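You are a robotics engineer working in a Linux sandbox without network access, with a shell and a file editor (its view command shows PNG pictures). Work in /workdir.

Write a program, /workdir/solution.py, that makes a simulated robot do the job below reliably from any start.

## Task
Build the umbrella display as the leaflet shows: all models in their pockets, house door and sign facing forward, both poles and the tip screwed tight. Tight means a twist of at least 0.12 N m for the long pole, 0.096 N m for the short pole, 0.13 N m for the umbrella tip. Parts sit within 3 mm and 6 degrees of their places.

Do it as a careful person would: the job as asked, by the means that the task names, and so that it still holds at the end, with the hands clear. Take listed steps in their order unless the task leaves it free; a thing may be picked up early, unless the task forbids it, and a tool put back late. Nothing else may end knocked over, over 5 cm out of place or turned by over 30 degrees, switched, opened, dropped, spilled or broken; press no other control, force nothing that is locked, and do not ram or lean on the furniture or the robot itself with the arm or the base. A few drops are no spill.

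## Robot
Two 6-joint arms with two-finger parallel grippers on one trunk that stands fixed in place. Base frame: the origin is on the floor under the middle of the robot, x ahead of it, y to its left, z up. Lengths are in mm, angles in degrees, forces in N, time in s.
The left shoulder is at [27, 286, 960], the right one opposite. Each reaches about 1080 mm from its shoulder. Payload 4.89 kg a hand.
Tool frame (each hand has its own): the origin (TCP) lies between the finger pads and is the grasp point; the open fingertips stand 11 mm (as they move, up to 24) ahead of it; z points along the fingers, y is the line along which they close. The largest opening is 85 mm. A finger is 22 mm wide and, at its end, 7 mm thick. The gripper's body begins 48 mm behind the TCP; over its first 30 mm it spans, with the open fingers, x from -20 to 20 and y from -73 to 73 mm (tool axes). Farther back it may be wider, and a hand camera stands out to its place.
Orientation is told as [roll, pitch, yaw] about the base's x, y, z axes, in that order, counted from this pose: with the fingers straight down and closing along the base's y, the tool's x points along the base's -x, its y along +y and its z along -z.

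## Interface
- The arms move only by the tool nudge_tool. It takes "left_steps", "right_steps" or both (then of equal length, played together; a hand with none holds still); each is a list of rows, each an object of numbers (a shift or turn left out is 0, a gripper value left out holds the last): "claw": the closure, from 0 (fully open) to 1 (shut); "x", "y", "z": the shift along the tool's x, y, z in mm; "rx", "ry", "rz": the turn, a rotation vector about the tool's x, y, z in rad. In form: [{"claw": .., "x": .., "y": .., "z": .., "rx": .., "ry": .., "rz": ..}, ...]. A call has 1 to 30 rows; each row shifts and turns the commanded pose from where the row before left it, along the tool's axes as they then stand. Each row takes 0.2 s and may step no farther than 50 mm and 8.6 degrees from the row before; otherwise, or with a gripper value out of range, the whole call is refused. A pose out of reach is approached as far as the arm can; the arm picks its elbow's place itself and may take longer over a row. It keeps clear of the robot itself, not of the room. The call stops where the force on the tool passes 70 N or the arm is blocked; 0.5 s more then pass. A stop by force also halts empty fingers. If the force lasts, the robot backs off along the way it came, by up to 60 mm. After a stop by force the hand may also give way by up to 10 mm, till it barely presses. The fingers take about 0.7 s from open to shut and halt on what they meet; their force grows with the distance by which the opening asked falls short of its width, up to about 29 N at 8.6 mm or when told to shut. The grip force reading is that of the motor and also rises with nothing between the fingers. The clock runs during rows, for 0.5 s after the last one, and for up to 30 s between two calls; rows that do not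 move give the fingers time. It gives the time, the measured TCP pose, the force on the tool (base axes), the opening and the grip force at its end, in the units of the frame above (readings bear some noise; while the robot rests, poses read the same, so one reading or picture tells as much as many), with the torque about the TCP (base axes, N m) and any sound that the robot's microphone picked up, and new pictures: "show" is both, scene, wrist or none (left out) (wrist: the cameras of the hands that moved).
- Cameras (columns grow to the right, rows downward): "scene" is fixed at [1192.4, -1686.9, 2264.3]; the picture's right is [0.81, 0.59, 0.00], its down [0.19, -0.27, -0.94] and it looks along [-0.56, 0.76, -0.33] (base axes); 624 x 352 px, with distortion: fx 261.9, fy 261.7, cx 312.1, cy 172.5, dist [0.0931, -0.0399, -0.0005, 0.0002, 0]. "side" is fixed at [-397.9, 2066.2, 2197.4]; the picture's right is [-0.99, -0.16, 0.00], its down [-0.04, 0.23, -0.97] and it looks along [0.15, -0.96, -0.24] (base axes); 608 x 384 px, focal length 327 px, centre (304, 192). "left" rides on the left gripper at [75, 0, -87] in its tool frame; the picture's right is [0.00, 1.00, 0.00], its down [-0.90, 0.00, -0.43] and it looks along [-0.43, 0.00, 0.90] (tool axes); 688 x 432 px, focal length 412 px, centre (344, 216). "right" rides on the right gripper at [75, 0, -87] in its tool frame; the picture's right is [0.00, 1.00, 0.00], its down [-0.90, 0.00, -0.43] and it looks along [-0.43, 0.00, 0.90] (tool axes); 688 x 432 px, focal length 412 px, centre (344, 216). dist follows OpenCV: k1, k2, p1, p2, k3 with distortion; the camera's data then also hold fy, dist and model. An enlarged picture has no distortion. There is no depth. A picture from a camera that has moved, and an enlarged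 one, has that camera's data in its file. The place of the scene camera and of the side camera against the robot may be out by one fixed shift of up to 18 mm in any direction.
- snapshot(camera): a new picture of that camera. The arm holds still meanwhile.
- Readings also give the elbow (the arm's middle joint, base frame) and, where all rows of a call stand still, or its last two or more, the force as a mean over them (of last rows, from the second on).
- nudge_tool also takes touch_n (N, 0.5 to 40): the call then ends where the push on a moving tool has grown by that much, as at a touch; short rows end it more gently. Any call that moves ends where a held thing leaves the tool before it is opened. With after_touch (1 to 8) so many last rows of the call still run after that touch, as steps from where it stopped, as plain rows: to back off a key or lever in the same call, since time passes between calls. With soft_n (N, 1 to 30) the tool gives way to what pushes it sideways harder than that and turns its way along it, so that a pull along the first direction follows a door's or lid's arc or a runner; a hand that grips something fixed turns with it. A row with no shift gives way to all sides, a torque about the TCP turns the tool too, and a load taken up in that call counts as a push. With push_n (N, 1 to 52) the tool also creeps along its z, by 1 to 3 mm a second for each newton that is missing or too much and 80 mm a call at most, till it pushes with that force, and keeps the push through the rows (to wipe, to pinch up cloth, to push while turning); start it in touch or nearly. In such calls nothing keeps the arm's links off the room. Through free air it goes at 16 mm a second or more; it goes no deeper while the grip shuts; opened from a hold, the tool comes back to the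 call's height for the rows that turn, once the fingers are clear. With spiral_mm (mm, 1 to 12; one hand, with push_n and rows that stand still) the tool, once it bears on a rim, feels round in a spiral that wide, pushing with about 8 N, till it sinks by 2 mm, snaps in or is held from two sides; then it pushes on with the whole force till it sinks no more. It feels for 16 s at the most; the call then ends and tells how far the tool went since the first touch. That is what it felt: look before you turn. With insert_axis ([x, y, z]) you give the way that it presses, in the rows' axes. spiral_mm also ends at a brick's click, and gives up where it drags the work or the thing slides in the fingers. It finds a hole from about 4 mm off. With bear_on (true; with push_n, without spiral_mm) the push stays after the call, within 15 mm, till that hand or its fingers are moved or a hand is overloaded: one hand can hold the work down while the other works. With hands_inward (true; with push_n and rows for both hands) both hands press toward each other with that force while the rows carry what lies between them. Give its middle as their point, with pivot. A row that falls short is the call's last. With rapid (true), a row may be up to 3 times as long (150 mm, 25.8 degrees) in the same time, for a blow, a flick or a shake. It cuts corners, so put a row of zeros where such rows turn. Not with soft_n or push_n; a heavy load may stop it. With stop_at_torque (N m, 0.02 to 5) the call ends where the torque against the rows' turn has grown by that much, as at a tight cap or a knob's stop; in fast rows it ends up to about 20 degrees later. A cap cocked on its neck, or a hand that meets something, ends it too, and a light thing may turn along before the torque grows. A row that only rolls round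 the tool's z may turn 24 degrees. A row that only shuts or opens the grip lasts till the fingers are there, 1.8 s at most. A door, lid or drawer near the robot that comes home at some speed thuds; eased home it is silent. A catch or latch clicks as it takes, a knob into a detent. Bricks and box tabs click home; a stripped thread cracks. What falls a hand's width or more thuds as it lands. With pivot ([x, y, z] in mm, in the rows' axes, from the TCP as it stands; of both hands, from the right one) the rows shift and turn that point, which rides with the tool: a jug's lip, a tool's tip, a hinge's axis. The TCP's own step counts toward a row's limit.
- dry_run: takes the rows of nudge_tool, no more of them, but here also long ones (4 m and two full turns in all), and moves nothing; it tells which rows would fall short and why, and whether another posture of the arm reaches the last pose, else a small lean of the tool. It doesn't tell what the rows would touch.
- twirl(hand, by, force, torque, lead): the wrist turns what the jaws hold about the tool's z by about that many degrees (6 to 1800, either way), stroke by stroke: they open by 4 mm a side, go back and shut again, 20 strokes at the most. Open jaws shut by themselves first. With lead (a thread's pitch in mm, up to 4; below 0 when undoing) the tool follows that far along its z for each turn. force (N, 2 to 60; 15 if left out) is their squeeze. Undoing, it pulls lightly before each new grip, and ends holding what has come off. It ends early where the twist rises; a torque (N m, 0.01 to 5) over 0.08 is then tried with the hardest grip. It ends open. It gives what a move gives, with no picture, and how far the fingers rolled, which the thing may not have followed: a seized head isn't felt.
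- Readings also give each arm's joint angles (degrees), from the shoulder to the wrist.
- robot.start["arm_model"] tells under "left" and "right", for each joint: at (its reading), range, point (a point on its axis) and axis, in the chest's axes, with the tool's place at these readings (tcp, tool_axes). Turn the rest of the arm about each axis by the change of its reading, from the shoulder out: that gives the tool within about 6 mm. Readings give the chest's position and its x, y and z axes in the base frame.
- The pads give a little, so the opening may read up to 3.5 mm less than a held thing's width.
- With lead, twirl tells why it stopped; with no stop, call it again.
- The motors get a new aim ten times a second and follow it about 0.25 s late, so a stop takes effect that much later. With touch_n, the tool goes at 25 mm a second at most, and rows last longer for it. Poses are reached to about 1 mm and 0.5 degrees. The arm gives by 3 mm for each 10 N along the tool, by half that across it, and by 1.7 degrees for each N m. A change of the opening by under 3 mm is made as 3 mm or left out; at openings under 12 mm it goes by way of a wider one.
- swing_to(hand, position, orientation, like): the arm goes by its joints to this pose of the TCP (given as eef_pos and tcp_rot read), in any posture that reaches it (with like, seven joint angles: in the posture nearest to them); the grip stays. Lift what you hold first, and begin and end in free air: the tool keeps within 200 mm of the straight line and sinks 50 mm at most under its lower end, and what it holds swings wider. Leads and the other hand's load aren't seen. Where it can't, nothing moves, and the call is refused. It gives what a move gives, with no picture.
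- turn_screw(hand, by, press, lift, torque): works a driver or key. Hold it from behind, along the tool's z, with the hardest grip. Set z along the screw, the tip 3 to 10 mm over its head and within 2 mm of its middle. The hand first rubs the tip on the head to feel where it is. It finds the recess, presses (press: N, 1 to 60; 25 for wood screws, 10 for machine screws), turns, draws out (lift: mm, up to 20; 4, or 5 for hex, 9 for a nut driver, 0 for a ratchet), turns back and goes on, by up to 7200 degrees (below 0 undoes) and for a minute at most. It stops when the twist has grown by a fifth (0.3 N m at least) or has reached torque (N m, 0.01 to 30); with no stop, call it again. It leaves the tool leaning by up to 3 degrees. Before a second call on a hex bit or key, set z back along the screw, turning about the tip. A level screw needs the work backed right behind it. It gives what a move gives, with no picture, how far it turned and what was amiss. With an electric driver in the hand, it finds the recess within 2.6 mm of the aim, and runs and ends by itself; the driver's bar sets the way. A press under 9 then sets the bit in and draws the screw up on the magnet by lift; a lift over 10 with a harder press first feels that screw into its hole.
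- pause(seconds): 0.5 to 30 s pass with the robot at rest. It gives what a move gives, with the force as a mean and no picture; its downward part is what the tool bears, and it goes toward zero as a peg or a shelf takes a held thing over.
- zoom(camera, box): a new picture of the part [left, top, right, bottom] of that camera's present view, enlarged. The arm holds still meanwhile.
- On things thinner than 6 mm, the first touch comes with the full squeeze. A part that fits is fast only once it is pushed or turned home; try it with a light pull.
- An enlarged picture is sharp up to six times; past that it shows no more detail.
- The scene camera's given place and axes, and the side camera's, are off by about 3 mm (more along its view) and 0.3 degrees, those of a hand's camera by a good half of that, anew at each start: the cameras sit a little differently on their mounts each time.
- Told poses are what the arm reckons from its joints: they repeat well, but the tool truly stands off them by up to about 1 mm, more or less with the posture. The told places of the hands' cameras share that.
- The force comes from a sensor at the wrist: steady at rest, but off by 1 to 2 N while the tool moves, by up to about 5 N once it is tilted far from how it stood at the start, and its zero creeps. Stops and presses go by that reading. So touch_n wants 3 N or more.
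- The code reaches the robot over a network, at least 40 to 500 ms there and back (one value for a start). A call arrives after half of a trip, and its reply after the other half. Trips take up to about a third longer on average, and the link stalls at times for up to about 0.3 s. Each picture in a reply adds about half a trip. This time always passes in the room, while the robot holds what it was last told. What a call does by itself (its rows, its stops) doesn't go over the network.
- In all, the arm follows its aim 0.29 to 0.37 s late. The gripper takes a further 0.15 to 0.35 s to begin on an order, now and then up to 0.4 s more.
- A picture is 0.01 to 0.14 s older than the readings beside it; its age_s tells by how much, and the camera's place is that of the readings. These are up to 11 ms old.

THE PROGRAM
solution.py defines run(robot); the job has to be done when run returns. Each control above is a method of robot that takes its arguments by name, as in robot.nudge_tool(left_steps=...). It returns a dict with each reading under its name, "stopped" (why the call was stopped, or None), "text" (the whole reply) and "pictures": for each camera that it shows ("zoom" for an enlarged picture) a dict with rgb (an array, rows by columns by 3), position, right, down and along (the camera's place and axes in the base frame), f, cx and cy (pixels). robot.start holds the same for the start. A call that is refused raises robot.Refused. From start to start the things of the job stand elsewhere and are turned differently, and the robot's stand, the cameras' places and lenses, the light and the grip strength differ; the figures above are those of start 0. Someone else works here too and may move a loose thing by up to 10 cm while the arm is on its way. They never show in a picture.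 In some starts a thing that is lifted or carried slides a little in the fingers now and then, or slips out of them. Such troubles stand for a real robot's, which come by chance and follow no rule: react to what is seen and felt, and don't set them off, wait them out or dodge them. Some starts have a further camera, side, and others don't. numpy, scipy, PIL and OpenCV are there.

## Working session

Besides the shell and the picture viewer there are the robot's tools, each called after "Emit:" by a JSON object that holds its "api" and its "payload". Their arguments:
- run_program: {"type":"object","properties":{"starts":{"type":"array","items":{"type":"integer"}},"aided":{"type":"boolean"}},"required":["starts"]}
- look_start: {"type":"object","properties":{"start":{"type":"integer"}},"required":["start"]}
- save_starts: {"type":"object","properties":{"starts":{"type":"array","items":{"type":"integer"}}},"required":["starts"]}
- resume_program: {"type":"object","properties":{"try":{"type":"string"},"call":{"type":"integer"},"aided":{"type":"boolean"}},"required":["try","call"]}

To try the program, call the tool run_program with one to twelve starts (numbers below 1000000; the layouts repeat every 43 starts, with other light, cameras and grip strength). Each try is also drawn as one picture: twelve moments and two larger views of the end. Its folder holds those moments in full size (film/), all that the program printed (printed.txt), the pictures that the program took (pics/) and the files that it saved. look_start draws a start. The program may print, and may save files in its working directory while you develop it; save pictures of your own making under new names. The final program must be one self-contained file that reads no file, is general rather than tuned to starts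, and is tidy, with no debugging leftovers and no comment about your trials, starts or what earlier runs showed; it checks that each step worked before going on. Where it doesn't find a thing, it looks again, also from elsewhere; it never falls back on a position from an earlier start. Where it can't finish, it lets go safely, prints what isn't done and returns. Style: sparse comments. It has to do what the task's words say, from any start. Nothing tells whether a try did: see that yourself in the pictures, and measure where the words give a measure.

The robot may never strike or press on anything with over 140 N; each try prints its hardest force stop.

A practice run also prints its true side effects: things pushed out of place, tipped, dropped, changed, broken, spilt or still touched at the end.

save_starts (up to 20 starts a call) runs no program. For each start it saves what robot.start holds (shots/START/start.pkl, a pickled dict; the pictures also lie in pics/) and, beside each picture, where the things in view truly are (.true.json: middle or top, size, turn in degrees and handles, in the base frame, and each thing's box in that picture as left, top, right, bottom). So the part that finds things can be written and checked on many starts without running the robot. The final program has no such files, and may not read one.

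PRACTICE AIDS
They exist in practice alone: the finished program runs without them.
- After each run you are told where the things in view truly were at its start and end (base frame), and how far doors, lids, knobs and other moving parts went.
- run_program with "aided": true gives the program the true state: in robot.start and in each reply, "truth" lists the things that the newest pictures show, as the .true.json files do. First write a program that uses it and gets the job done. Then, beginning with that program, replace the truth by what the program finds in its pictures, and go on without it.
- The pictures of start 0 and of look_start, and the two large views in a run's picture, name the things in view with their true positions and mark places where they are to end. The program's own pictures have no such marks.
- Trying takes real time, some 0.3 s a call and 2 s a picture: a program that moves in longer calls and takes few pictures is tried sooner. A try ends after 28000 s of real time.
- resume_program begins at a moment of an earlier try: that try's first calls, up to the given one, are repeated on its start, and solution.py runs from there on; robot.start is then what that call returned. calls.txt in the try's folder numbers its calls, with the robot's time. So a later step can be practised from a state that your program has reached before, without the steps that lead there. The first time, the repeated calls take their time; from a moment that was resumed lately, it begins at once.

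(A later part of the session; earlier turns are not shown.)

Emit:
{"api": "run_program", "payload": {"starts": [0,1,2,3,4,6,7,9,16,19,23,27], "aided": true}}

```text
start 0: the program crashed; ended at 2 s after 2 calls; force stops 0; side effects: none; picture: runs/014_start0/film.png
truly, at the start (base frame, mm): display house middle [889.0, -81.0, 763.0], turned -31.0 degrees; display boat middle [614.0, -132.0, 755.0], turned -130.0 degrees; display car middle [618.0, 133.0, 755.0], turned 160.0 degrees; display sign middle [587.0, 315.0, 760.0], turned -137.0 degrees; foot ring middle [638.0, -65.0, 745.0], turned -6.0 degrees; umbrella canopy middle [798.0, 382.0, 768.0], turned -161.0 degrees; long pole middle [763.0, -153.0, 789.0], turned -106.0 degrees; short pole middle [777.0, -103.0, 788.0], turned -106.0 degrees; umbrella tip middle [787.0, -215.0, 755.0], turned 27.0 degrees; display base middle [770.0, 105.0, 759.0], turned -90.0 degrees; pole board middle [777.0, -103.0, 753.0], turned -106.0 degrees
truly, at the end (base frame, mm): display house middle [889.0, -81.0, 763.0], turned -31.0 degrees; display boat middle [614.0, -132.0, 755.0], turned -130.0 degrees; display car middle [618.0, 133.0, 755.0], turned 160.0 degrees; display sign middle [587.0, 315.0, 760.0], turned -137.0 degrees; foot ring middle [638.0, -65.0, 745.0], turned -6.0 degrees; umbrella canopy middle [798.0, 382.0, 768.0], turned -161.0 degrees; long pole middle [763.0, -153.0, 789.0], turned -106.0 degrees; short pole middle [777.0, -103.0, 788.0], turned -106.0 degrees; umbrella tip middle [787.0, -215.0, 755.0], turned 27.0 degrees; pole board middle [777.0, -103.0, 753.0], turned -106.0 degrees
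Traceback (most recent call last):
  File "solution.py", line 189, in run
    go(A, shift(x, y, 1075) @ DOWN); snap(A, 'survey')
                                     ~~~~^^^^^^^^^^^^^
  File "solution.py", line 177, in snap
    r = A.read(robot.snapshot(camera=A.hand))
  File "solution.py", line 98, in read
    rot = Rotation.from_euler('xyz', reply[self.hand + '_tcp_rot'], degrees=True).as_matrix()
                                     ~~~~~^^^^^^^^^^^^^^^^^^^^^^^^
KeyError: 'left_tcp_rot'

start 1: the program crashed; ended at 2 s after 2 calls; force stops 0; side effects: none; picture: runs/014_start1/film.png
truly, at the start (base frame, mm): display house middle [609.0, 105.0, 763.0], turned 81.0 degrees; display boat middle [590.0, -33.0, 755.0], turned -162.0 degrees; display car middle [686.0, -97.0, 755.0], turned 104.0 degrees; display sign middle [581.0, 419.0, 760.0], turned 118.0 degrees; foot ring middle [607.0, 196.0, 745.0], turned -34.0 degrees; umbrella canopy middle [776.0, 376.0, 768.0], turned -97.0 degrees; long pole middle [865.0, -107.0, 789.0], turned -92.0 degrees; short pole middle [867.0, -55.0, 788.0], turned -92.0 degrees; umbrella tip middle [710.0, 27.0, 749.0], turned 19.0 degrees; display base middle [770.0, 155.0, 759.0], turned -90.0 degrees
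truly, at the end (base frame, mm): display house middle [609.0, 105.0, 763.0], turned 81.0 degrees; display boat middle [590.0, -33.0, 755.0], turned -162.0 degrees; display car middle [686.0, -97.0, 755.0], turned 104.0 degrees; display sign middle [581.0, 419.0, 760.0], turned 118.0 degrees; foot ring middle [607.0, 196.0, 745.0], turned -34.0 degrees; umbrella canopy middle [776.0, 376.0, 768.0], turned -97.0 degrees; long pole middle [865.0, -107.0, 789.0], turned -92.0 degrees; short pole middle [867.0, -55.0, 788.0], turned -92.0 degrees; umbrella tip middle [710.0, 27.0, 749.0], turned 19.0 degrees
Traceback (most recent call last):
  File "solution.py", line 189, in run
    go(A, shift(x, y, 1075) @ DOWN); snap(A, 'survey')
                                     ~~~~^^^^^^^^^^^^^
  File "solution.py", line 177, in snap
    r = A.read(robot.snapshot(camera=A.hand))
  File "solution.py", line 98, in read
    rot = Rotation.from_euler('xyz', reply[self.hand + '_tcp_rot'], degrees=True).as_matrix()
                                     ~~~~~^^^^^^^^^^^^^^^^^^^^^^^^
KeyError: 'left_tcp_rot'

start 2: the program crashed; ended at 3 s after 2 calls; force stops 0; side effects: none; picture: runs/014_start2/film.png
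truly, at the start (base frame, mm): display house middle [439.0, -112.0, 763.0], turned -123.0 degrees; display boat middle [455.0, -220.0, 755.0], turned -19.0 degrees; display car middle [609.0, 102.0, 755.0], turned -124.0 degrees; display sign middle [667.0, 169.0, 760.0], turned 114.0 degrees; foot ring middle [780.0, 277.0, 745.0], turned 155.0 degrees; umbrella canopy middle [890.0, 93.0, 768.0], turned -123.0 degrees; long pole middle [595.0, -306.0, 789.0], turned -119.0 degrees; short pole middle [621.0, -260.0, 788.0], turned -119.0 degrees; umbrella tip middle [545.0, -211.0, 749.0], turned 147.0 degrees; pole board middle [621.0, -260.0, 753.0], turned -119.0 degrees; leaflet middle [845.0, -300.0, 873.0], turned -139.0 degrees; display base middle [689.0, -46.0, 759.0], turned -135.0 degrees
truly, at the end (base frame, mm): display house middle [439.0, -112.0, 763.0], turned -123.0 degrees; display boat middle [455.0, -220.0, 755.0], turned -19.0 degrees; display car middle [609.0, 102.0, 755.0], turned -124.0 degrees; display sign middle [667.0, 169.0, 760.0], turned 114.0 degrees; foot ring middle [780.0, 277.0, 745.0], turned 155.0 degrees; umbrella canopy middle [890.0, 93.0, 768.0], turned -123.0 degrees; long pole middle [595.0, -306.0, 789.0], turned -119.0 degrees; short pole middle [621.0, -260.0, 788.0], turned -119.0 degrees; umbrella tip middle [545.0, -211.0, 749.0], turned 147.0 degrees; pole board middle [621.0, -260.0, 753.0], turned -119.0 degrees; leaflet middle [845.0, -300.0, 873.0], turned -139.0 degrees; display base middle [689.0, -46.0, 759.0], turned -135.0 degrees
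Traceback (most recent call last):
  File "solution.py", line 189, in run
    go(A, shift(x, y, 1075) @ DOWN); snap(A, 'survey')
                                     ~~~~^^^^^^^^^^^^^
  File "solution.py", line 177, in snap
    r = A.read(robot.snapshot(camera=A.hand))
  File "solution.py", line 98, in read
    rot = Rotation.from_euler('xyz', reply[self.hand + '_tcp_rot'], degrees=True).as_matrix()
                                     ~~~~~^^^^^^^^^^^^^^^^^^^^^^^^
KeyError: 'left_tcp_rot'

start 3: the program crashed; ended at 3 s after 2 calls; force stops 0; side effects: none; picture: runs/014_start3/film.png
truly, at the start (base frame, mm): display house middle [798.0, -251.0, 763.0], turned -93.0 degrees; display boat middle [508.0, -139.0, 755.0], turned -145.0 degrees; display car middle [467.0, -22.0, 755.0], turned -18.0 degrees; display sign middle [466.0, 159.0, 760.0], turned -93.0 degrees; foot ring middle [615.0, 204.0, 745.0], turned 172.0 degrees; umbrella canopy middle [620.0, 336.0, 768.0], turned 179.0 degrees; long pole middle [627.0, -199.0, 789.0], turned -102.0 degrees; short pole middle [638.0, -148.0, 788.0], turned -102.0 degrees; umbrella tip middle [441.0, -141.0, 749.0], turned 14.0 degrees; pole board middle [638.0, -148.0, 753.0], turned -102.0 degrees; display base middle [620.0, 55.0, 759.0], turned -90.0 degrees; leaflet middle [878.0, 71.0, 873.0], turned -86.0 degrees; memory stick middle [575.0, 475.0, 773.0], turned -90.0 degrees
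truly, at the end (base frame, mm): display house middle [798.0, -251.0, 763.0], turned -93.0 degrees; display boat middle [508.0, -139.0, 755.0], turned -145.0 degrees; display car middle [467.0, -22.0, 755.0], turned -18.0 degrees; display sign middle [466.0, 159.0, 760.0], turned -93.0 degrees; foot ring middle [615.0, 204.0, 745.0], turned 172.0 degrees; umbrella canopy middle [620.0, 336.0, 768.0], turned 179.0 degrees; long pole middle [627.0, -199.0, 789.0], turned -102.0 degrees; short pole middle [638.0, -148.0, 788.0], turned -102.0 degrees; pole board middle [638.0, -148.0, 753.0], turned -102.0 degrees; memory stick middle [575.0, 475.0, 773.0], turned -90.0 degrees; driving monitor middle [545.0, 530.0, 768.0], turned -90.0 degrees; driving monitor middle [610.0, 530.0, 768.0], turned -90.0 degrees; plug-in holder middle [610.0, 508.0, 750.0], turned -90.0 degrees; display base middle [620.0, 55.0, 759.0], turned -90.0 degrees
Traceback (most recent call last):
  File "solution.py", line 189, in run
    go(A, shift(x, y, 1075) @ DOWN); snap(A, 'survey')
                                     ~~~~^^^^^^^^^^^^^
  File "solution.py", line 177, in snap
    r = A.read(robot.snapshot(camera=A.hand))
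  File "solution.py", line 98, in read
    rot = Rotation.from_euler('xyz', reply[self.hand + '_tcp_rot'], degrees=True).as_matrix()
                                     ~~~~~^^^^^^^^^^^^^^^^^^^^^^^^
KeyError: 'left_tcp_rot'

start 4: the program crashed; ended at 3 s after 2 calls; force stops 0; side effects: none; picture: runs/014_start4/film.png
truly, at the start (base frame, mm): display house middle [853.0, -20.0, 763.0], turned -100.0 degrees; display boat middle [662.0, -37.0, 755.0], turned -19.0 degrees; display car middle [577.0, -69.0, 755.0], turned 93.0 degrees; display sign middle [563.0, 248.0, 760.0], turned -118.0 degrees; foot ring middle [669.0, 424.0, 745.0], turned 114.0 degrees; umbrella canopy middle [794.0, 372.0, 768.0], turned 95.0 degrees; long pole middle [790.0, -112.0, 789.0], turned -90.0 degrees; short pole middle [790.0, -60.0, 788.0], turned -90.0 degrees; umbrella tip middle [889.0, -73.0, 755.0], turned 17.0 degrees; memory stick middle [675.0, 575.0, 773.0], turned -90.0 degrees; antenna middle [745.0, 575.0, 778.0], turned -90.0 degrees; plug-in holder middle [710.0, 608.0, 750.0], turned -90.0 degrees; driving monitor middle [645.0, 630.0, 768.0], turned -90.0 degrees; driving monitor middle [710.0, 630.0, 768.0], turned -90.0 degrees; driving monitor middle [775.0, 630.0, 768.0], turned -90.0 degrees; display base middle [720.0, 155.0, 759.0], turned -90.0 degrees
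truly, at the end (base frame, mm): display house middle [853.0, -20.0, 763.0], turned -100.0 degrees; display boat middle [662.0, -37.0, 755.0], turned -19.0 degrees; display car middle [577.0, -69.0, 755.0], turned 93.0 degrees; display sign middle [563.0, 248.0, 760.0], turned -118.0 degrees; foot ring middle [669.0, 424.0, 745.0], turned 114.0 degrees; umbrella canopy middle [794.0, 372.0, 768.0], turned 95.0 degrees; long pole middle [790.0, -112.0, 789.0], turned -90.0 degrees; short pole middle [790.0, -60.0, 788.0], turned -90.0 degrees; umbrella tip middle [889.0, -73.0, 755.0], turned 17.0 degrees; pole board middle [790.0, -60.0, 753.0], turned -90.0 degrees
Traceback (most recent call last):
  File "solution.py", line 189, in run
    go(A, shift(x, y, 1075) @ DOWN); snap(A, 'survey')
                                     ~~~~^^^^^^^^^^^^^
  File "solution.py", line 177, in snap
    r = A.read(robot.snapshot(camera=A.hand))
  File "solution.py", line 98, in read
    rot = Rotation.from_euler('xyz', reply[self.hand + '_tcp_rot'], degrees=True).as_matrix()
                                     ~~~~~^^^^^^^^^^^^^^^^^^^^^^^^
KeyError: 'left_tcp_rot'

start 6: the program crashed; ended at 3 s after 2 calls; force stops 0; side effects: none; picture: runs/014_start6/film.png
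truly, at the start (base frame, mm): display house middle [614.0, 243.0, 763.0], turned 170.0 degrees; display boat middle [581.0, 119.0, 755.0], turned 15.0 degrees; display car middle [674.0, 29.0, 755.0], turned 130.0 degrees; display sign middle [647.0, 509.0, 760.0], turned 150.0 degrees; foot ring middle [669.0, 374.0, 745.0], turned 27.0 degrees; umbrella canopy middle [845.0, 447.0, 768.0], turned -84.0 degrees; long pole middle [821.0, -58.0, 789.0], turned -111.0 degrees; short pole middle [840.0, -10.0, 788.0], turned -111.0 degrees; memory stick middle [725.0, 625.0, 773.0], turned -90.0 degrees; antenna middle [795.0, 625.0, 778.0], turned -90.0 degrees; display base middle [770.0, 205.0, 759.0], turned -90.0 degrees; driving monitor middle [695.0, 680.0, 768.0], turned -90.0 degrees; plug-in holder middle [760.0, 658.0, 750.0], turned -90.0 degrees; driving monitor middle [760.0, 680.0, 768.0], turned -90.0 degrees; driving monitor middle [825.0, 680.0, 768.0], turned -90.0 degrees; pole board middle [840.0, -10.0, 753.0], turned -111.0 degrees
truly, at the end (base frame, mm): display house middle [614.0, 243.0, 763.0], turned 170.0 degrees; display boat middle [581.0, 119.0, 755.0], turned 15.0 degrees; display car middle [674.0, 29.0, 755.0], turned 130.0 degrees; display sign middle [647.0, 509.0, 760.0], turned 150.0 degrees; foot ring middle [669.0, 374.0, 745.0], turned 27.0 degrees; umbrella canopy middle [845.0, 447.0, 768.0], turned -84.0 degrees; long pole middle [821.0, -58.0, 789.0], turned -111.0 degrees; short pole middle [840.0, -10.0, 788.0], turned -111.0 degrees; umbrella tip middle [895.0, 231.0, 749.0], turned 121.0 degrees; pole board middle [840.0, -10.0, 753.0], turned -111.0 degrees; display base middle [770.0, 205.0, 759.0], turned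 -90.0 degrees
Traceback (most recent call last):
  File "solution.py", line 189, in run
    go(A, shift(x, y, 1075) @ DOWN); snap(A, 'survey')
                                     ~~~~^^^^^^^^^^^^^
  File "solution.py", line 177, in snap
    r = A.read(robot.snapshot(camera=A.hand))
  File "solution.py", line 98, in read
    rot = Rotation.from_euler('xyz', reply[self.hand + '_tcp_rot'], degrees=True).as_matrix()
                                     ~~~~~^^^^^^^^^^^^^^^^^^^^^^^^
KeyError: 'left_tcp_rot'

start 7: the program crashed; ended at 3 s after 2 calls; force stops 0; side effects: none; picture: runs/014_start7/film.png
truly, at the start (base frame, mm): display house middle [595.0, -4.0, 763.0], turned 41.0 degrees; display boat middle [605.0, -138.0, 755.0], turned -146.0 degrees; display car middle [728.0, -72.0, 755.0], turned 113.0 degrees; display sign middle [586.0, 127.0, 760.0], turned 105.0 degrees; foot ring middle [930.0, 186.0, 745.0], turned -43.0 degrees; umbrella canopy middle [771.0, 348.0, 768.0], turned -168.0 degrees; long pole middle [905.0, -174.0, 789.0], turned -60.0 degrees; short pole middle [879.0, -129.0, 788.0], turned -60.0 degrees; umbrella tip middle [791.0, -135.0, 749.0], turned 167.0 degrees; display base middle [770.0, 105.0, 759.0], turned -90.0 degrees; pole board middle [879.0, -129.0, 753.0], turned -60.0 degrees; memory stick middle [725.0, 525.0, 773.0], turned -90.0 degrees
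truly, at the end (base frame, mm): display house middle [595.0, -4.0, 763.0], turned 41.0 degrees; display boat middle [605.0, -138.0, 755.0], turned -146.0 degrees; display car middle [728.0, -72.0, 755.0], turned 113.0 degrees; display sign middle [586.0, 127.0, 760.0], turned 105.0 degrees; umbrella canopy middle [771.0, 348.0, 768.0], turned -168.0 degrees; long pole middle [905.0, -174.0, 789.0], turned -60.0 degrees; short pole middle [879.0, -129.0, 788.0], turned -60.0 degrees; umbrella tip middle [791.0, -135.0, 749.0], turned 167.0 degrees; pole board middle [879.0, -129.0, 753.0], turned -60.0 degrees
Traceback (most recent call last):
  File "solution.py", line 189, in run
    go(A, shift(x, y, 1075) @ DOWN); snap(A, 'survey')
                                     ~~~~^^^^^^^^^^^^^
  File "solution.py", line 177, in snap
    r = A.read(robot.snapshot(camera=A.hand))
  File "solution.py", line 98, in read
    rot = Rotation.from_euler('xyz', reply[self.hand + '_tcp_rot'], degrees=True).as_matrix()
                                     ~~~~~^^^^^^^^^^^^^^^^^^^^^^^^
KeyError: 'left_tcp_rot'

start 9: the program crashed; ended at 3 s after 2 calls; force stops 0; side effects: none; picture: runs/014_start9/film.png
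truly, at the start (base frame, mm): display house middle [479.0, 57.0, 763.0], turned 97.0 degrees; display boat middle [499.0, -72.0, 755.0], turned -124.0 degrees; display car middle [605.0, -8.0, 755.0], turned 9.0 degrees; display sign middle [460.0, 257.0, 760.0], turned 70.0 degrees; umbrella canopy middle [597.0, 386.0, 768.0], turned -1.0 degrees; long pole middle [773.0, -109.0, 789.0], turned -87.0 degrees; short pole middle [771.0, -57.0, 788.0], turned -87.0 degrees; umbrella tip middle [823.0, 53.0, 749.0], turned 178.0 degrees; display base middle [670.0, 155.0, 759.0], turned -90.0 degrees; pole board middle [771.0, -57.0, 753.0], turned -87.0 degrees; memory stick middle [625.0, 575.0, 773.0], turned -90.0 degrees; antenna middle [695.0, 575.0, 778.0], turned -90.0 degrees; plug-in holder middle [660.0, 608.0, 750.0], turned -90.0 degrees; driving monitor middle [595.0, 630.0, 768.0], turned -90.0 degrees; driving monitor middle [660.0, 630.0, 768.0], turned -90.0 degrees
truly, at the end (base frame, mm): display house middle [479.0, 57.0, 763.0], turned 97.0 degrees; display boat middle [499.0, -72.0, 755.0], turned -124.0 degrees; display car middle [605.0, -8.0, 755.0], turned 9.0 degrees; display sign middle [460.0, 257.0, 760.0], turned 70.0 degrees; foot ring middle [506.0, 134.0, 745.0], turned -52.0 degrees; umbrella canopy middle [597.0, 386.0, 768.0], turned -1.0 degrees; long pole middle [773.0, -109.0, 789.0], turned -87.0 degrees; short pole middle [771.0, -57.0, 788.0], turned -87.0 degrees; umbrella tip middle [823.0, 53.0, 749.0], turned 178.0 degrees; pole board middle [771.0, -57.0, 753.0], turned -87.0 degrees; display base middle [670.0, 155.0, 759.0], turned -90.0 degrees
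Traceback (most recent call last):
  File "solution.py", line 189, in run
    go(A, shift(x, y, 1075) @ DOWN); snap(A, 'survey')
                                     ~~~~^^^^^^^^^^^^^
  File "solution.py", line 177, in snap
    r = A.read(robot.snapshot(camera=A.hand))
  File "solution.py", line 98, in read
    rot = Rotation.from_euler('xyz', reply[self.hand + '_tcp_rot'], degrees=True).as_matrix()
                                     ~~~~~^^^^^^^^^^^^^^^^^^^^^^^^
KeyError: 'left_tcp_rot'

start 16: the program crashed; ended at 2 s after 2 calls; force stops 0; side effects: none; picture: runs/014_start16/film.png
truly, at the start (base frame, mm): display house middle [600.0, 254.0, 763.0], turned 31.0 degrees; display boat middle [636.0, -43.0, 755.0], turned 42.0 degrees; display car middle [604.0, 158.0, 755.0], turned -17.0 degrees; display sign middle [656.0, 369.0, 760.0], turned 46.0 degrees; umbrella canopy middle [827.0, 474.0, 768.0], turned -14.0 degrees; long pole middle [817.0, -51.0, 789.0], turned -125.0 degrees; short pole middle [847.0, -8.0, 788.0], turned -125.0 degrees; umbrella tip middle [929.0, 323.0, 749.0], turned 101.0 degrees; memory stick middle [725.0, 625.0, 773.0], turned -90.0 degrees; antenna middle [795.0, 625.0, 778.0], turned -90.0 degrees; driving monitor middle [695.0, 680.0, 768.0], turned -90.0 degrees; display base middle [770.0, 205.0, 759.0], turned -90.0 degrees; driving monitor middle [760.0, 680.0, 768.0], turned -90.0 degrees; plug-in holder middle [760.0, 658.0, 750.0], turned -90.0 degrees; pole board middle [847.0, -8.0, 753.0], turned -125.0 degrees; driving monitor middle [825.0, 680.0, 768.0], turned -90.0 degrees
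truly, at the end (base frame, mm): display house middle [600.0, 254.0, 763.0], turned 31.0 degrees; display boat middle [636.0, -43.0, 755.0], turned 42.0 degrees; display car middle [604.0, 158.0, 755.0], turned -17.0 degrees; display sign middle [656.0, 369.0, 760.0], turned 46.0 degrees; foot ring middle [904.0, 192.0, 745.0], turned -27.0 degrees; umbrella canopy middle [827.0, 474.0, 768.0], turned -14.0 degrees; long pole middle [817.0, -51.0, 789.0], turned -125.0 degrees; short pole middle [847.0, -8.0, 788.0], turned -125.0 degrees; pole board middle [847.0, -8.0, 753.0], turned -125.0 degrees
Traceback (most recent call last):
  File "solution.py", line 189, in run
    go(A, shift(x, y, 1075) @ DOWN); snap(A, 'survey')
                                     ~~~~^^^^^^^^^^^^^
  File "solution.py", line 177, in snap
    r = A.read(robot.snapshot(camera=A.hand))
  File "solution.py", line 98, in read
    rot = Rotation.from_euler('xyz', reply[self.hand + '_tcp_rot'], degrees=True).as_matrix()
                                     ~~~~~^^^^^^^^^^^^^^^^^^^^^^^^
KeyError: 'left_tcp_rot'

start 19: the program crashed; ended at 2 s after 2 calls; force stops 0; side effects: none; picture: runs/014_start19/film.png
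truly, at the start (base frame, mm): display house middle [443.0, -167.0, 763.0], turned -94.0 degrees; display boat middle [463.0, 118.0, 755.0], turned 59.0 degrees; display car middle [381.0, -60.0, 755.0], turned -5.0 degrees; display sign middle [665.0, 320.0, 760.0], turned -123.0 degrees; foot ring middle [535.0, 270.0, 745.0], turned -146.0 degrees; umbrella canopy middle [801.0, 193.0, 768.0], turned 15.0 degrees; long pole middle [478.0, -240.0, 789.0], turned -132.0 degrees; short pole middle [513.0, -202.0, 788.0], turned -132.0 degrees; pole board middle [513.0, -202.0, 753.0], turned -132.0 degrees; display base middle [619.0, 25.0, 759.0], turned -135.0 degrees; leaflet middle [835.0, -174.0, 873.0], turned -145.0 degrees
truly, at the end (base frame, mm): display house middle [443.0, -167.0, 763.0], turned -94.0 degrees; display boat middle [463.0, 118.0, 755.0], turned 59.0 degrees; display car middle [381.0, -60.0, 755.0], turned -5.0 degrees; display sign middle [665.0, 320.0, 760.0], turned -123.0 degrees; foot ring middle [535.0, 270.0, 745.0], turned -146.0 degrees; umbrella canopy middle [801.0, 193.0, 768.0], turned 15.0 degrees; long pole middle [478.0, -240.0, 789.0], turned -132.0 degrees; short pole middle [513.0, -202.0, 788.0], turned -132.0 degrees; pole board middle [513.0, -202.0, 753.0], turned -132.0 degrees; display base middle [619.0, 25.0, 759.0], turned -135.0 degrees; leaflet middle [835.0, -174.0, 873.0], turned -145.0 degrees
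Traceback (most recent call last):
  File "solution.py", line 189, in run
    go(A, shift(x, y, 1075) @ DOWN); snap(A, 'survey')
                                     ~~~~^^^^^^^^^^^^^
  File "solution.py", line 177, in snap
    r = A.read(robot.snapshot(camera=A.hand))
  File "solution.py", line 98, in read
    rot = Rotation.from_euler('xyz', reply[self.hand + '_tcp_rot'], degrees=True).as_matrix()
                                     ~~~~~^^^^^^^^^^^^^^^^^^^^^^^^
KeyError: 'left_tcp_rot'

start 23: the program crashed; ended at 2 s after 2 calls; force stops 0; side effects: none; picture: runs/014_start23/film.png
truly, at the start (base frame, mm): display house middle [985.0, -103.0, 763.0], turned -140.0 degrees; display boat middle [693.0, -104.0, 755.0], turned -82.0 degrees; display car middle [557.0, -11.0, 755.0], turned 178.0 degrees; display sign middle [507.0, 123.0, 760.0], turned -108.0 degrees; foot ring middle [837.0, 183.0, 745.0], turned -11.0 degrees; umbrella canopy middle [697.0, 356.0, 768.0], turned -145.0 degrees; long pole middle [790.0, -162.0, 789.0], turned -90.0 degrees; short pole middle [790.0, -110.0, 788.0], turned -90.0 degrees; umbrella tip middle [585.0, 117.0, 749.0], turned -180.0 degrees; pole board middle [790.0, -110.0, 753.0], turned -90.0 degrees; memory stick middle [675.0, 525.0, 773.0], turned -90.0 degrees; antenna middle [745.0, 525.0, 778.0], turned -90.0 degrees; driving monitor middle [645.0, 580.0, 768.0], turned -90.0 degrees; driving monitor middle [710.0, 580.0, 768.0], turned -90.0 degrees; plug-in holder middle [710.0, 558.0, 750.0], turned -90.0 degrees; display base middle [720.0, 105.0, 759.0], turned -90.0 degrees
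truly, at the end (base frame, mm): display house middle [985.0, -103.0, 763.0], turned -140.0 degrees; display boat middle [693.0, -104.0, 755.0], turned -82.0 degrees; display car middle [557.0, -11.0, 755.0], turned 178.0 degrees; display sign middle [507.0, 123.0, 760.0], turned -108.0 degrees; foot ring middle [837.0, 183.0, 745.0], turned -11.0 degrees; umbrella canopy middle [697.0, 356.0, 768.0], turned -145.0 degrees; long pole middle [790.0, -162.0, 789.0], turned -90.0 degrees; short pole middle [790.0, -110.0, 788.0], turned -90.0 degrees; umbrella tip middle [585.0, 117.0, 749.0], turned -180.0 degrees; pole board middle [790.0, -110.0, 753.0], turned -90.0 degrees; display base middle [720.0, 105.0, 759.0], turned -90.0 degrees
Traceback (most recent call last):
  File "solution.py", line 189, in run
    go(A, shift(x, y, 1075) @ DOWN); snap(A, 'survey')
                                     ~~~~^^^^^^^^^^^^^
  File "solution.py", line 177, in snap
    r = A.read(robot.snapshot(camera=A.hand))
  File "solution.py", line 98, in read
    rot = Rotation.from_euler('xyz', reply[self.hand + '_tcp_rot'], degrees=True).as_matrix()
                                     ~~~~~^^^^^^^^^^^^^^^^^^^^^^^^
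KeyError: 'left_tcp_rot'

start 27: the program crashed; ended at 2 s after 2 calls; force stops 0; side effects: none; picture: runs/014_start27/film.png
truly, at the start (base frame, mm): display house middle [680.0, -148.0, 763.0], turned 93.0 degrees; display boat middle [570.0, -128.0, 755.0], turned -62.0 degrees; display car middle [522.0, 28.0, 755.0], turned -40.0 degrees; display sign middle [568.0, 369.0, 760.0], turned 141.0 degrees; foot ring middle [572.0, 256.0, 745.0], turned 47.0 degrees; umbrella canopy middle [796.0, 309.0, 768.0], turned -75.0 degrees; long pole middle [764.0, -223.0, 789.0], turned -90.0 degrees; short pole middle [764.0, -171.0, 788.0], turned -90.0 degrees; umbrella tip middle [799.0, -133.0, 751.0], turned 33.0 degrees; display base middle [720.0, 55.0, 759.0], turned -90.0 degrees; pole board middle [764.0, -171.0, 753.0], turned -90.0 degrees; memory stick middle [675.0, 475.0, 773.0], turned -90.0 degrees; antenna middle [745.0, 475.0, 778.0], turned -90.0 degrees; driving monitor middle [645.0, 530.0, 768.0], turned -90.0 degrees; plug-in holder middle [710.0, 508.0, 750.0], turned -90.0 degrees; driving monitor middle [710.0, 530.0, 768.0], turned -90.0 degrees
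truly, at the end (base frame, mm): display house middle [680.0, -148.0, 763.0], turned 93.0 degrees; display boat middle [570.0, -128.0, 755.0], turned -62.0 degrees; display car middle [522.0, 28.0, 755.0], turned -40.0 degrees; display sign middle [568.0, 369.0, 760.0], turned 141.0 degrees; foot ring middle [572.0, 256.0, 745.0], turned 47.0 degrees; umbrella canopy middle [796.0, 309.0, 768.0], turned -75.0 degrees; long pole middle [764.0, -223.0, 789.0], turned -90.0 degrees; short pole middle [764.0, -171.0, 788.0], turned -90.0 degrees; umbrella tip middle [799.0, -133.0, 751.0], turned 33.0 degrees; pole board middle [764.0, -171.0, 753.0], turned -90.0 degrees; display base middle [720.0, 55.0, 759.0], turned -90.0 degrees
Traceback (most recent call last):
  File "solution.py", line 189, in run
    go(A, shift(x, y, 1075) @ DOWN); snap(A, 'survey')
                                     ~~~~^^^^^^^^^^^^^
  File "solution.py", line 177, in snap
    r = A.read(robot.snapshot(camera=A.hand))
  File "solution.py", line 98, in read
    rot = Rotation.from_euler('xyz', reply[self.hand + '_tcp_rot'], degrees=True).as_matrix()
                                     ~~~~~^^^^^^^^^^^^^^^^^^^^^^^^
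KeyError: 'left_tcp_rot'
```

```bash
cd /workdir; ls; cat src/a_head.py; cat src/d_arm.py; cat dev/collect.py
```

```text
dev
mont.py
pics
runs
shots
solution.py
src
start0
tab.py
"""Builds the umbrella display. The left hand assembles; the right hand fetches what lies out of its reach."""
import math
from itertools import product

import cv2
import numpy as np
from scipy.spatial import ConvexHull, cKDTree
from scipy.spatial.transform import Rotation

UP = np.array([0.0, 0.0, 1.0])


class Trouble(Exception):
    """A step did not work and has to be tried afresh."""


# ---------------------------------------------------------------- poses

def pose(p=(0, 0, 0), rot=None):
    T = np.eye(4)
    T[:3, 3] = p
    if rot is not None:
        T[:3, :3] = rot
    return T


def shift(x=0.0, y=0.0, z=0.0):
    return pose((x, y, z))


def turn(axis, degrees):
    c, s = math.cos(math.radians(degrees)), math.sin(math.radians(degrees))
    i, j = {'x': (1, 2), 'y': (2, 0), 'z': (0, 1)}[axis]
    T = np.eye(4)
    T[i, i], T[i, j], T[j, i], T[j, j] = c, -s, s, c
    return T


def twist(v):
    return pose(v[:3], Rotation.from_rotvec(v[3:]).as_matrix())


def untwist(T):
    return np.r_[T[:3, 3], Rotation.from_matrix(T[:3, :3]).as_rotvec()]


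def inv(T):
    return pose(-T[:3, :3].T @ T[:3, 3], T[:3, :3].T)


def apply(T, points):
    return np.asarray(points, float) @ T[:3, :3].T + T[:3, 3]


def norm(v):
    return np.linalg.norm(v, axis=-1)


def angle(A, B):
    return math.degrees(math.acos(np.clip(((A[:3, :3] * B[:3, :3]).sum() - 1) / 2, -1, 1)))


def gap(A, B):
    return float(norm(A[:3, 3] - B[:3, 3]))


def heading(T):
    return math.degrees(math.atan2(T[1, 0], T[0, 0]))


def between(A, B, step, swing=7.5):
    """Poses on the straight way from A (left out) to B."""
    v = untwist(inv(A) @ B)
    n = max(1, math.ceil(max(norm(v[:3]) / step, math.degrees(norm(v[3:])) / swing)))
    return [A @ twist(v * i / n) for i in range(1, n + 1)]


DOWN = turn('y', 180)


# ---------------------------------------------------------------- arms

UPPER_ARM, FOREARM, SIDE_STEP, WRIST_LINK, HAND_LENGTH = 425.0, 392.2, 133.5, 100.0, 242.0


class Arm:
    def __init__(self, robot, hand):
        self.robot, self.hand = robot, hand
        self.side = 1 if hand == 'left' else -1
        self.root = np.add(robot.start['chest position'], robot.start['arm_model'][hand]['point'][0])
        self.read(robot.start)
        self.aim = self.at.copy()
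        self.lens_fix = np.eye(4)
        self.load = None

    def read(self, reply):
        self.reply = reply
        rot = Rotation.from_euler('xyz', reply[self.hand + '_tcp_rot'], degrees=True).as_matrix()
        self.at = pose(reply[self.hand + '_eef_pos'], rot) @ DOWN
        self.width = reply[self.hand + '_grip_width']
        self.force = np.array(reply[self.hand + '_wrist_force'], float)
        return reply

    def joints(self, T):
        """Azimuth, shoulder, elbow, wrist pitch, wrist lean and roll for a tool pose; None out of reach."""
        z = T[:3, 2]
        w = T[:3, 3] - HAND_LENGTH * z - self.root
        radius = math.hypot(w[0], w[1])
        if radius < 230:
            return None
        azimuth = math.atan2(w[1], w[0]) + self.side * math.asin(SIDE_STEP / radius)
        out = np.array([math.cos(azimuth), math.sin(azimuth), 0])
        lean = math.asin(np.clip(z[1] * out[0] - z[0] * out[1], -1, 1))
        pitch = math.atan2(-z @ out, -z[2])
        link = out * math.cos(pitch) - UP * math.sin(pitch)
        w = w - WRIST_LINK * link
        far, high = w @ out, w[2]
        c = (far ** 2 + high ** 2 - UPPER_ARM ** 2 - FOREARM ** 2) / (2 * UPPER_ARM * FOREARM)
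        if not -0.8 < c < 0.95 or abs(lean) > 1.1 or not -1.75 < pitch < 1.1:
            return None
        elbow = math.acos(c)
        shoulder = math.atan2(far, high) - math.atan2(FOREARM * math.sin(elbow), UPPER_ARM + FOREARM * c)
        roll = math.atan2(-T[:3, 1] @ link, -T[:3, 0] @ link)
        return np.array([azimuth, shoulder, elbow, pitch, lean, roll])

    def tool(self, q):
        azimuth, shoulder, elbow, pitch, lean, roll = np.degrees(q)
        T = pose(self.root) @ turn('z', azimuth) @ turn('y', shoulder) @ shift(z=UPPER_ARM) @ turn('y', elbow)
        T = T @ shift(0, -self.side * SIDE_STEP, FOREARM) @ turn('y', pitch - shoulder - elbow)
        return T @ shift(WRIST_LINK) @ turn('x', lean) @ turn('z', roll) @ DOWN @ shift(z=HAND_LENGTH)

    def reaches(self, T, roll_limit=165):
        q = self.joints(T)
        return q is not None and abs(math.degrees(q[5])) < roll_limit

    def arc(self, A, B, step):
        """Poses on the way from A to B by the joints, which never winds the wrist past its stop."""
        qa, qb = self.joints(A), self.joints(B)
        if qa is None or qb is None:
            return None
        probe = [self.tool(qa + (qb - qa) * i / 6) for i in range(7)]
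        n = max(1, *(math.ceil(6.3 * max(gap(a, b) / step, angle(a, b) / 7.5)) for a, b in zip(probe, probe[1:])))
        return [self.tool(qa + (qb - qa) * i / n) for i in range(1, n)] + [B]

    def nudge(self, rows, **options):
        return self.read(self.robot.nudge_tool(**{self.hand + '_steps': rows}, **options))

    def follow(self, way, rest=1, **options):
        """Runs through the poses; returns why it was stopped, or None."""
        poses = []
        for T in way:
            poses += between(poses[-1] if poses else self.aim, T, 48, 8.4)
        poses += [poses[-1]] * rest
        for i in range(0, len(poses), 30):
            rows = []
            for T in poses[i:i + 30]:
                rows.append(dict(zip(('x', 'y', 'z', 'rx', 'ry', 'rz'), map(float, untwist(inv(self.aim) @ T)))))
                self.aim = T
            stopped = self.nudge(rows, **options)['stopped']
            if stopped or gap(self.at, self.aim) > 4 or angle(self.at, self.aim) > 2.5:
                self.aim = self.at.copy()
                return stopped or 'fell short'
        return None

    def line(self, T, step=25, **options):
        return self.follow(between(self.aim, T, step), **options)

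    def grip(self, width):
        self.nudge([{'claw': float(np.clip(1 - width / 85, 0, 1))}])

import pickle
def run(robot):
    L, R = Arm(robot, 'left'), Arm(robot, 'right')
    T = {t['name']: t for t in robot.start['truth']}
    data = []
    def snap(A, tag):
        r = A.read(robot.snapshot(camera=A.hand))
        for t in r.get('truth', []): T[t['name']] = t
        data.append(dict(tag=tag, hand=A.hand, pic=r['pictures'][A.hand], tool=A.at, width=A.width, q=r[A.hand + '_joint angles']))
        return data[-1]['pic']
    def go(A, P):
        way = A.arc(A.aim, P, 45)
        if way is None: print('unreachable', P[:3, 3]); return False
        s = A.follow(way)
        if s: print('STOP', s, P[:3, 3])
        return True
    for x in (420, 610, 790):
        for A, y in ((L, 280), (R, -100)):
            go(A, shift(x, y, 1075) @ DOWN); snap(A, 'survey')
    park = {L: shift(450, 560, 1050) @ DOWN, R: shift(450, -520, 1050) @ DOWN}
    go(R, park[R])
    B = np.array(T['display base']['centre'])
    for yaw, tilt in ((-80, 0), (0, 0), (80, 0), (150, 0), (0, 30), (-70, 25)):
        if go(L, pose(B) @ turn('z', yaw) @ turn('y', -tilt) @ DOWN @ shift(-15, 0, -175)): snap(L, 'base')
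    cam = {}
    rng = np.random.default_rng(int(B[0] + T['display car']['centre'][0]))
    for A in (L, R):
        for name in ('display house', 'display boat', 'display car', 'display sign', 'foot ring', 'long pole', 'short pole', 'umbrella canopy', 'umbrella tip'):
            if name not in T: print('missing', name); continue
            P = np.array(T[name]['centre'])
            if (P[1] > -20) != (A is L): continue
            n = 0
            for yaw, tilt in ((rng.uniform(-150, 150), 0), (rng.uniform(-50, 50), 20), (0, 30)):
                V = pose(P) @ turn('z', yaw) @ turn('y', -tilt) @ DOWN @ shift(0, 0, -110 - 50 * ('canopy' in name))
                if n < 2 and A.reaches(V):
                    go(A, V); n += 1
                    h = int(T[name]['size'][0] and max(T[name]['size']) * 1.2 + 22)
                    h = min(h, 215)
                    z = robot.zoom(camera=A.hand, box=[int(344 - h * 1.59), 210 - h if h < 210 else 0, int(344 + h * 1.59), 210 + h])
                    A.read(z) if A.hand + '_eef_pos' in z else None
                    data.append(dict(tag=name, hand=A.hand, pic=z['pictures']['zoom'], tool=A.at, width=A.width))
        go(A, park[A])
    pickle.dump(dict(data=data, truth=T, start={k: v for k, v in robot.start.items() if k != 'pictures'}), open('data.pkl', 'wb'))
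```

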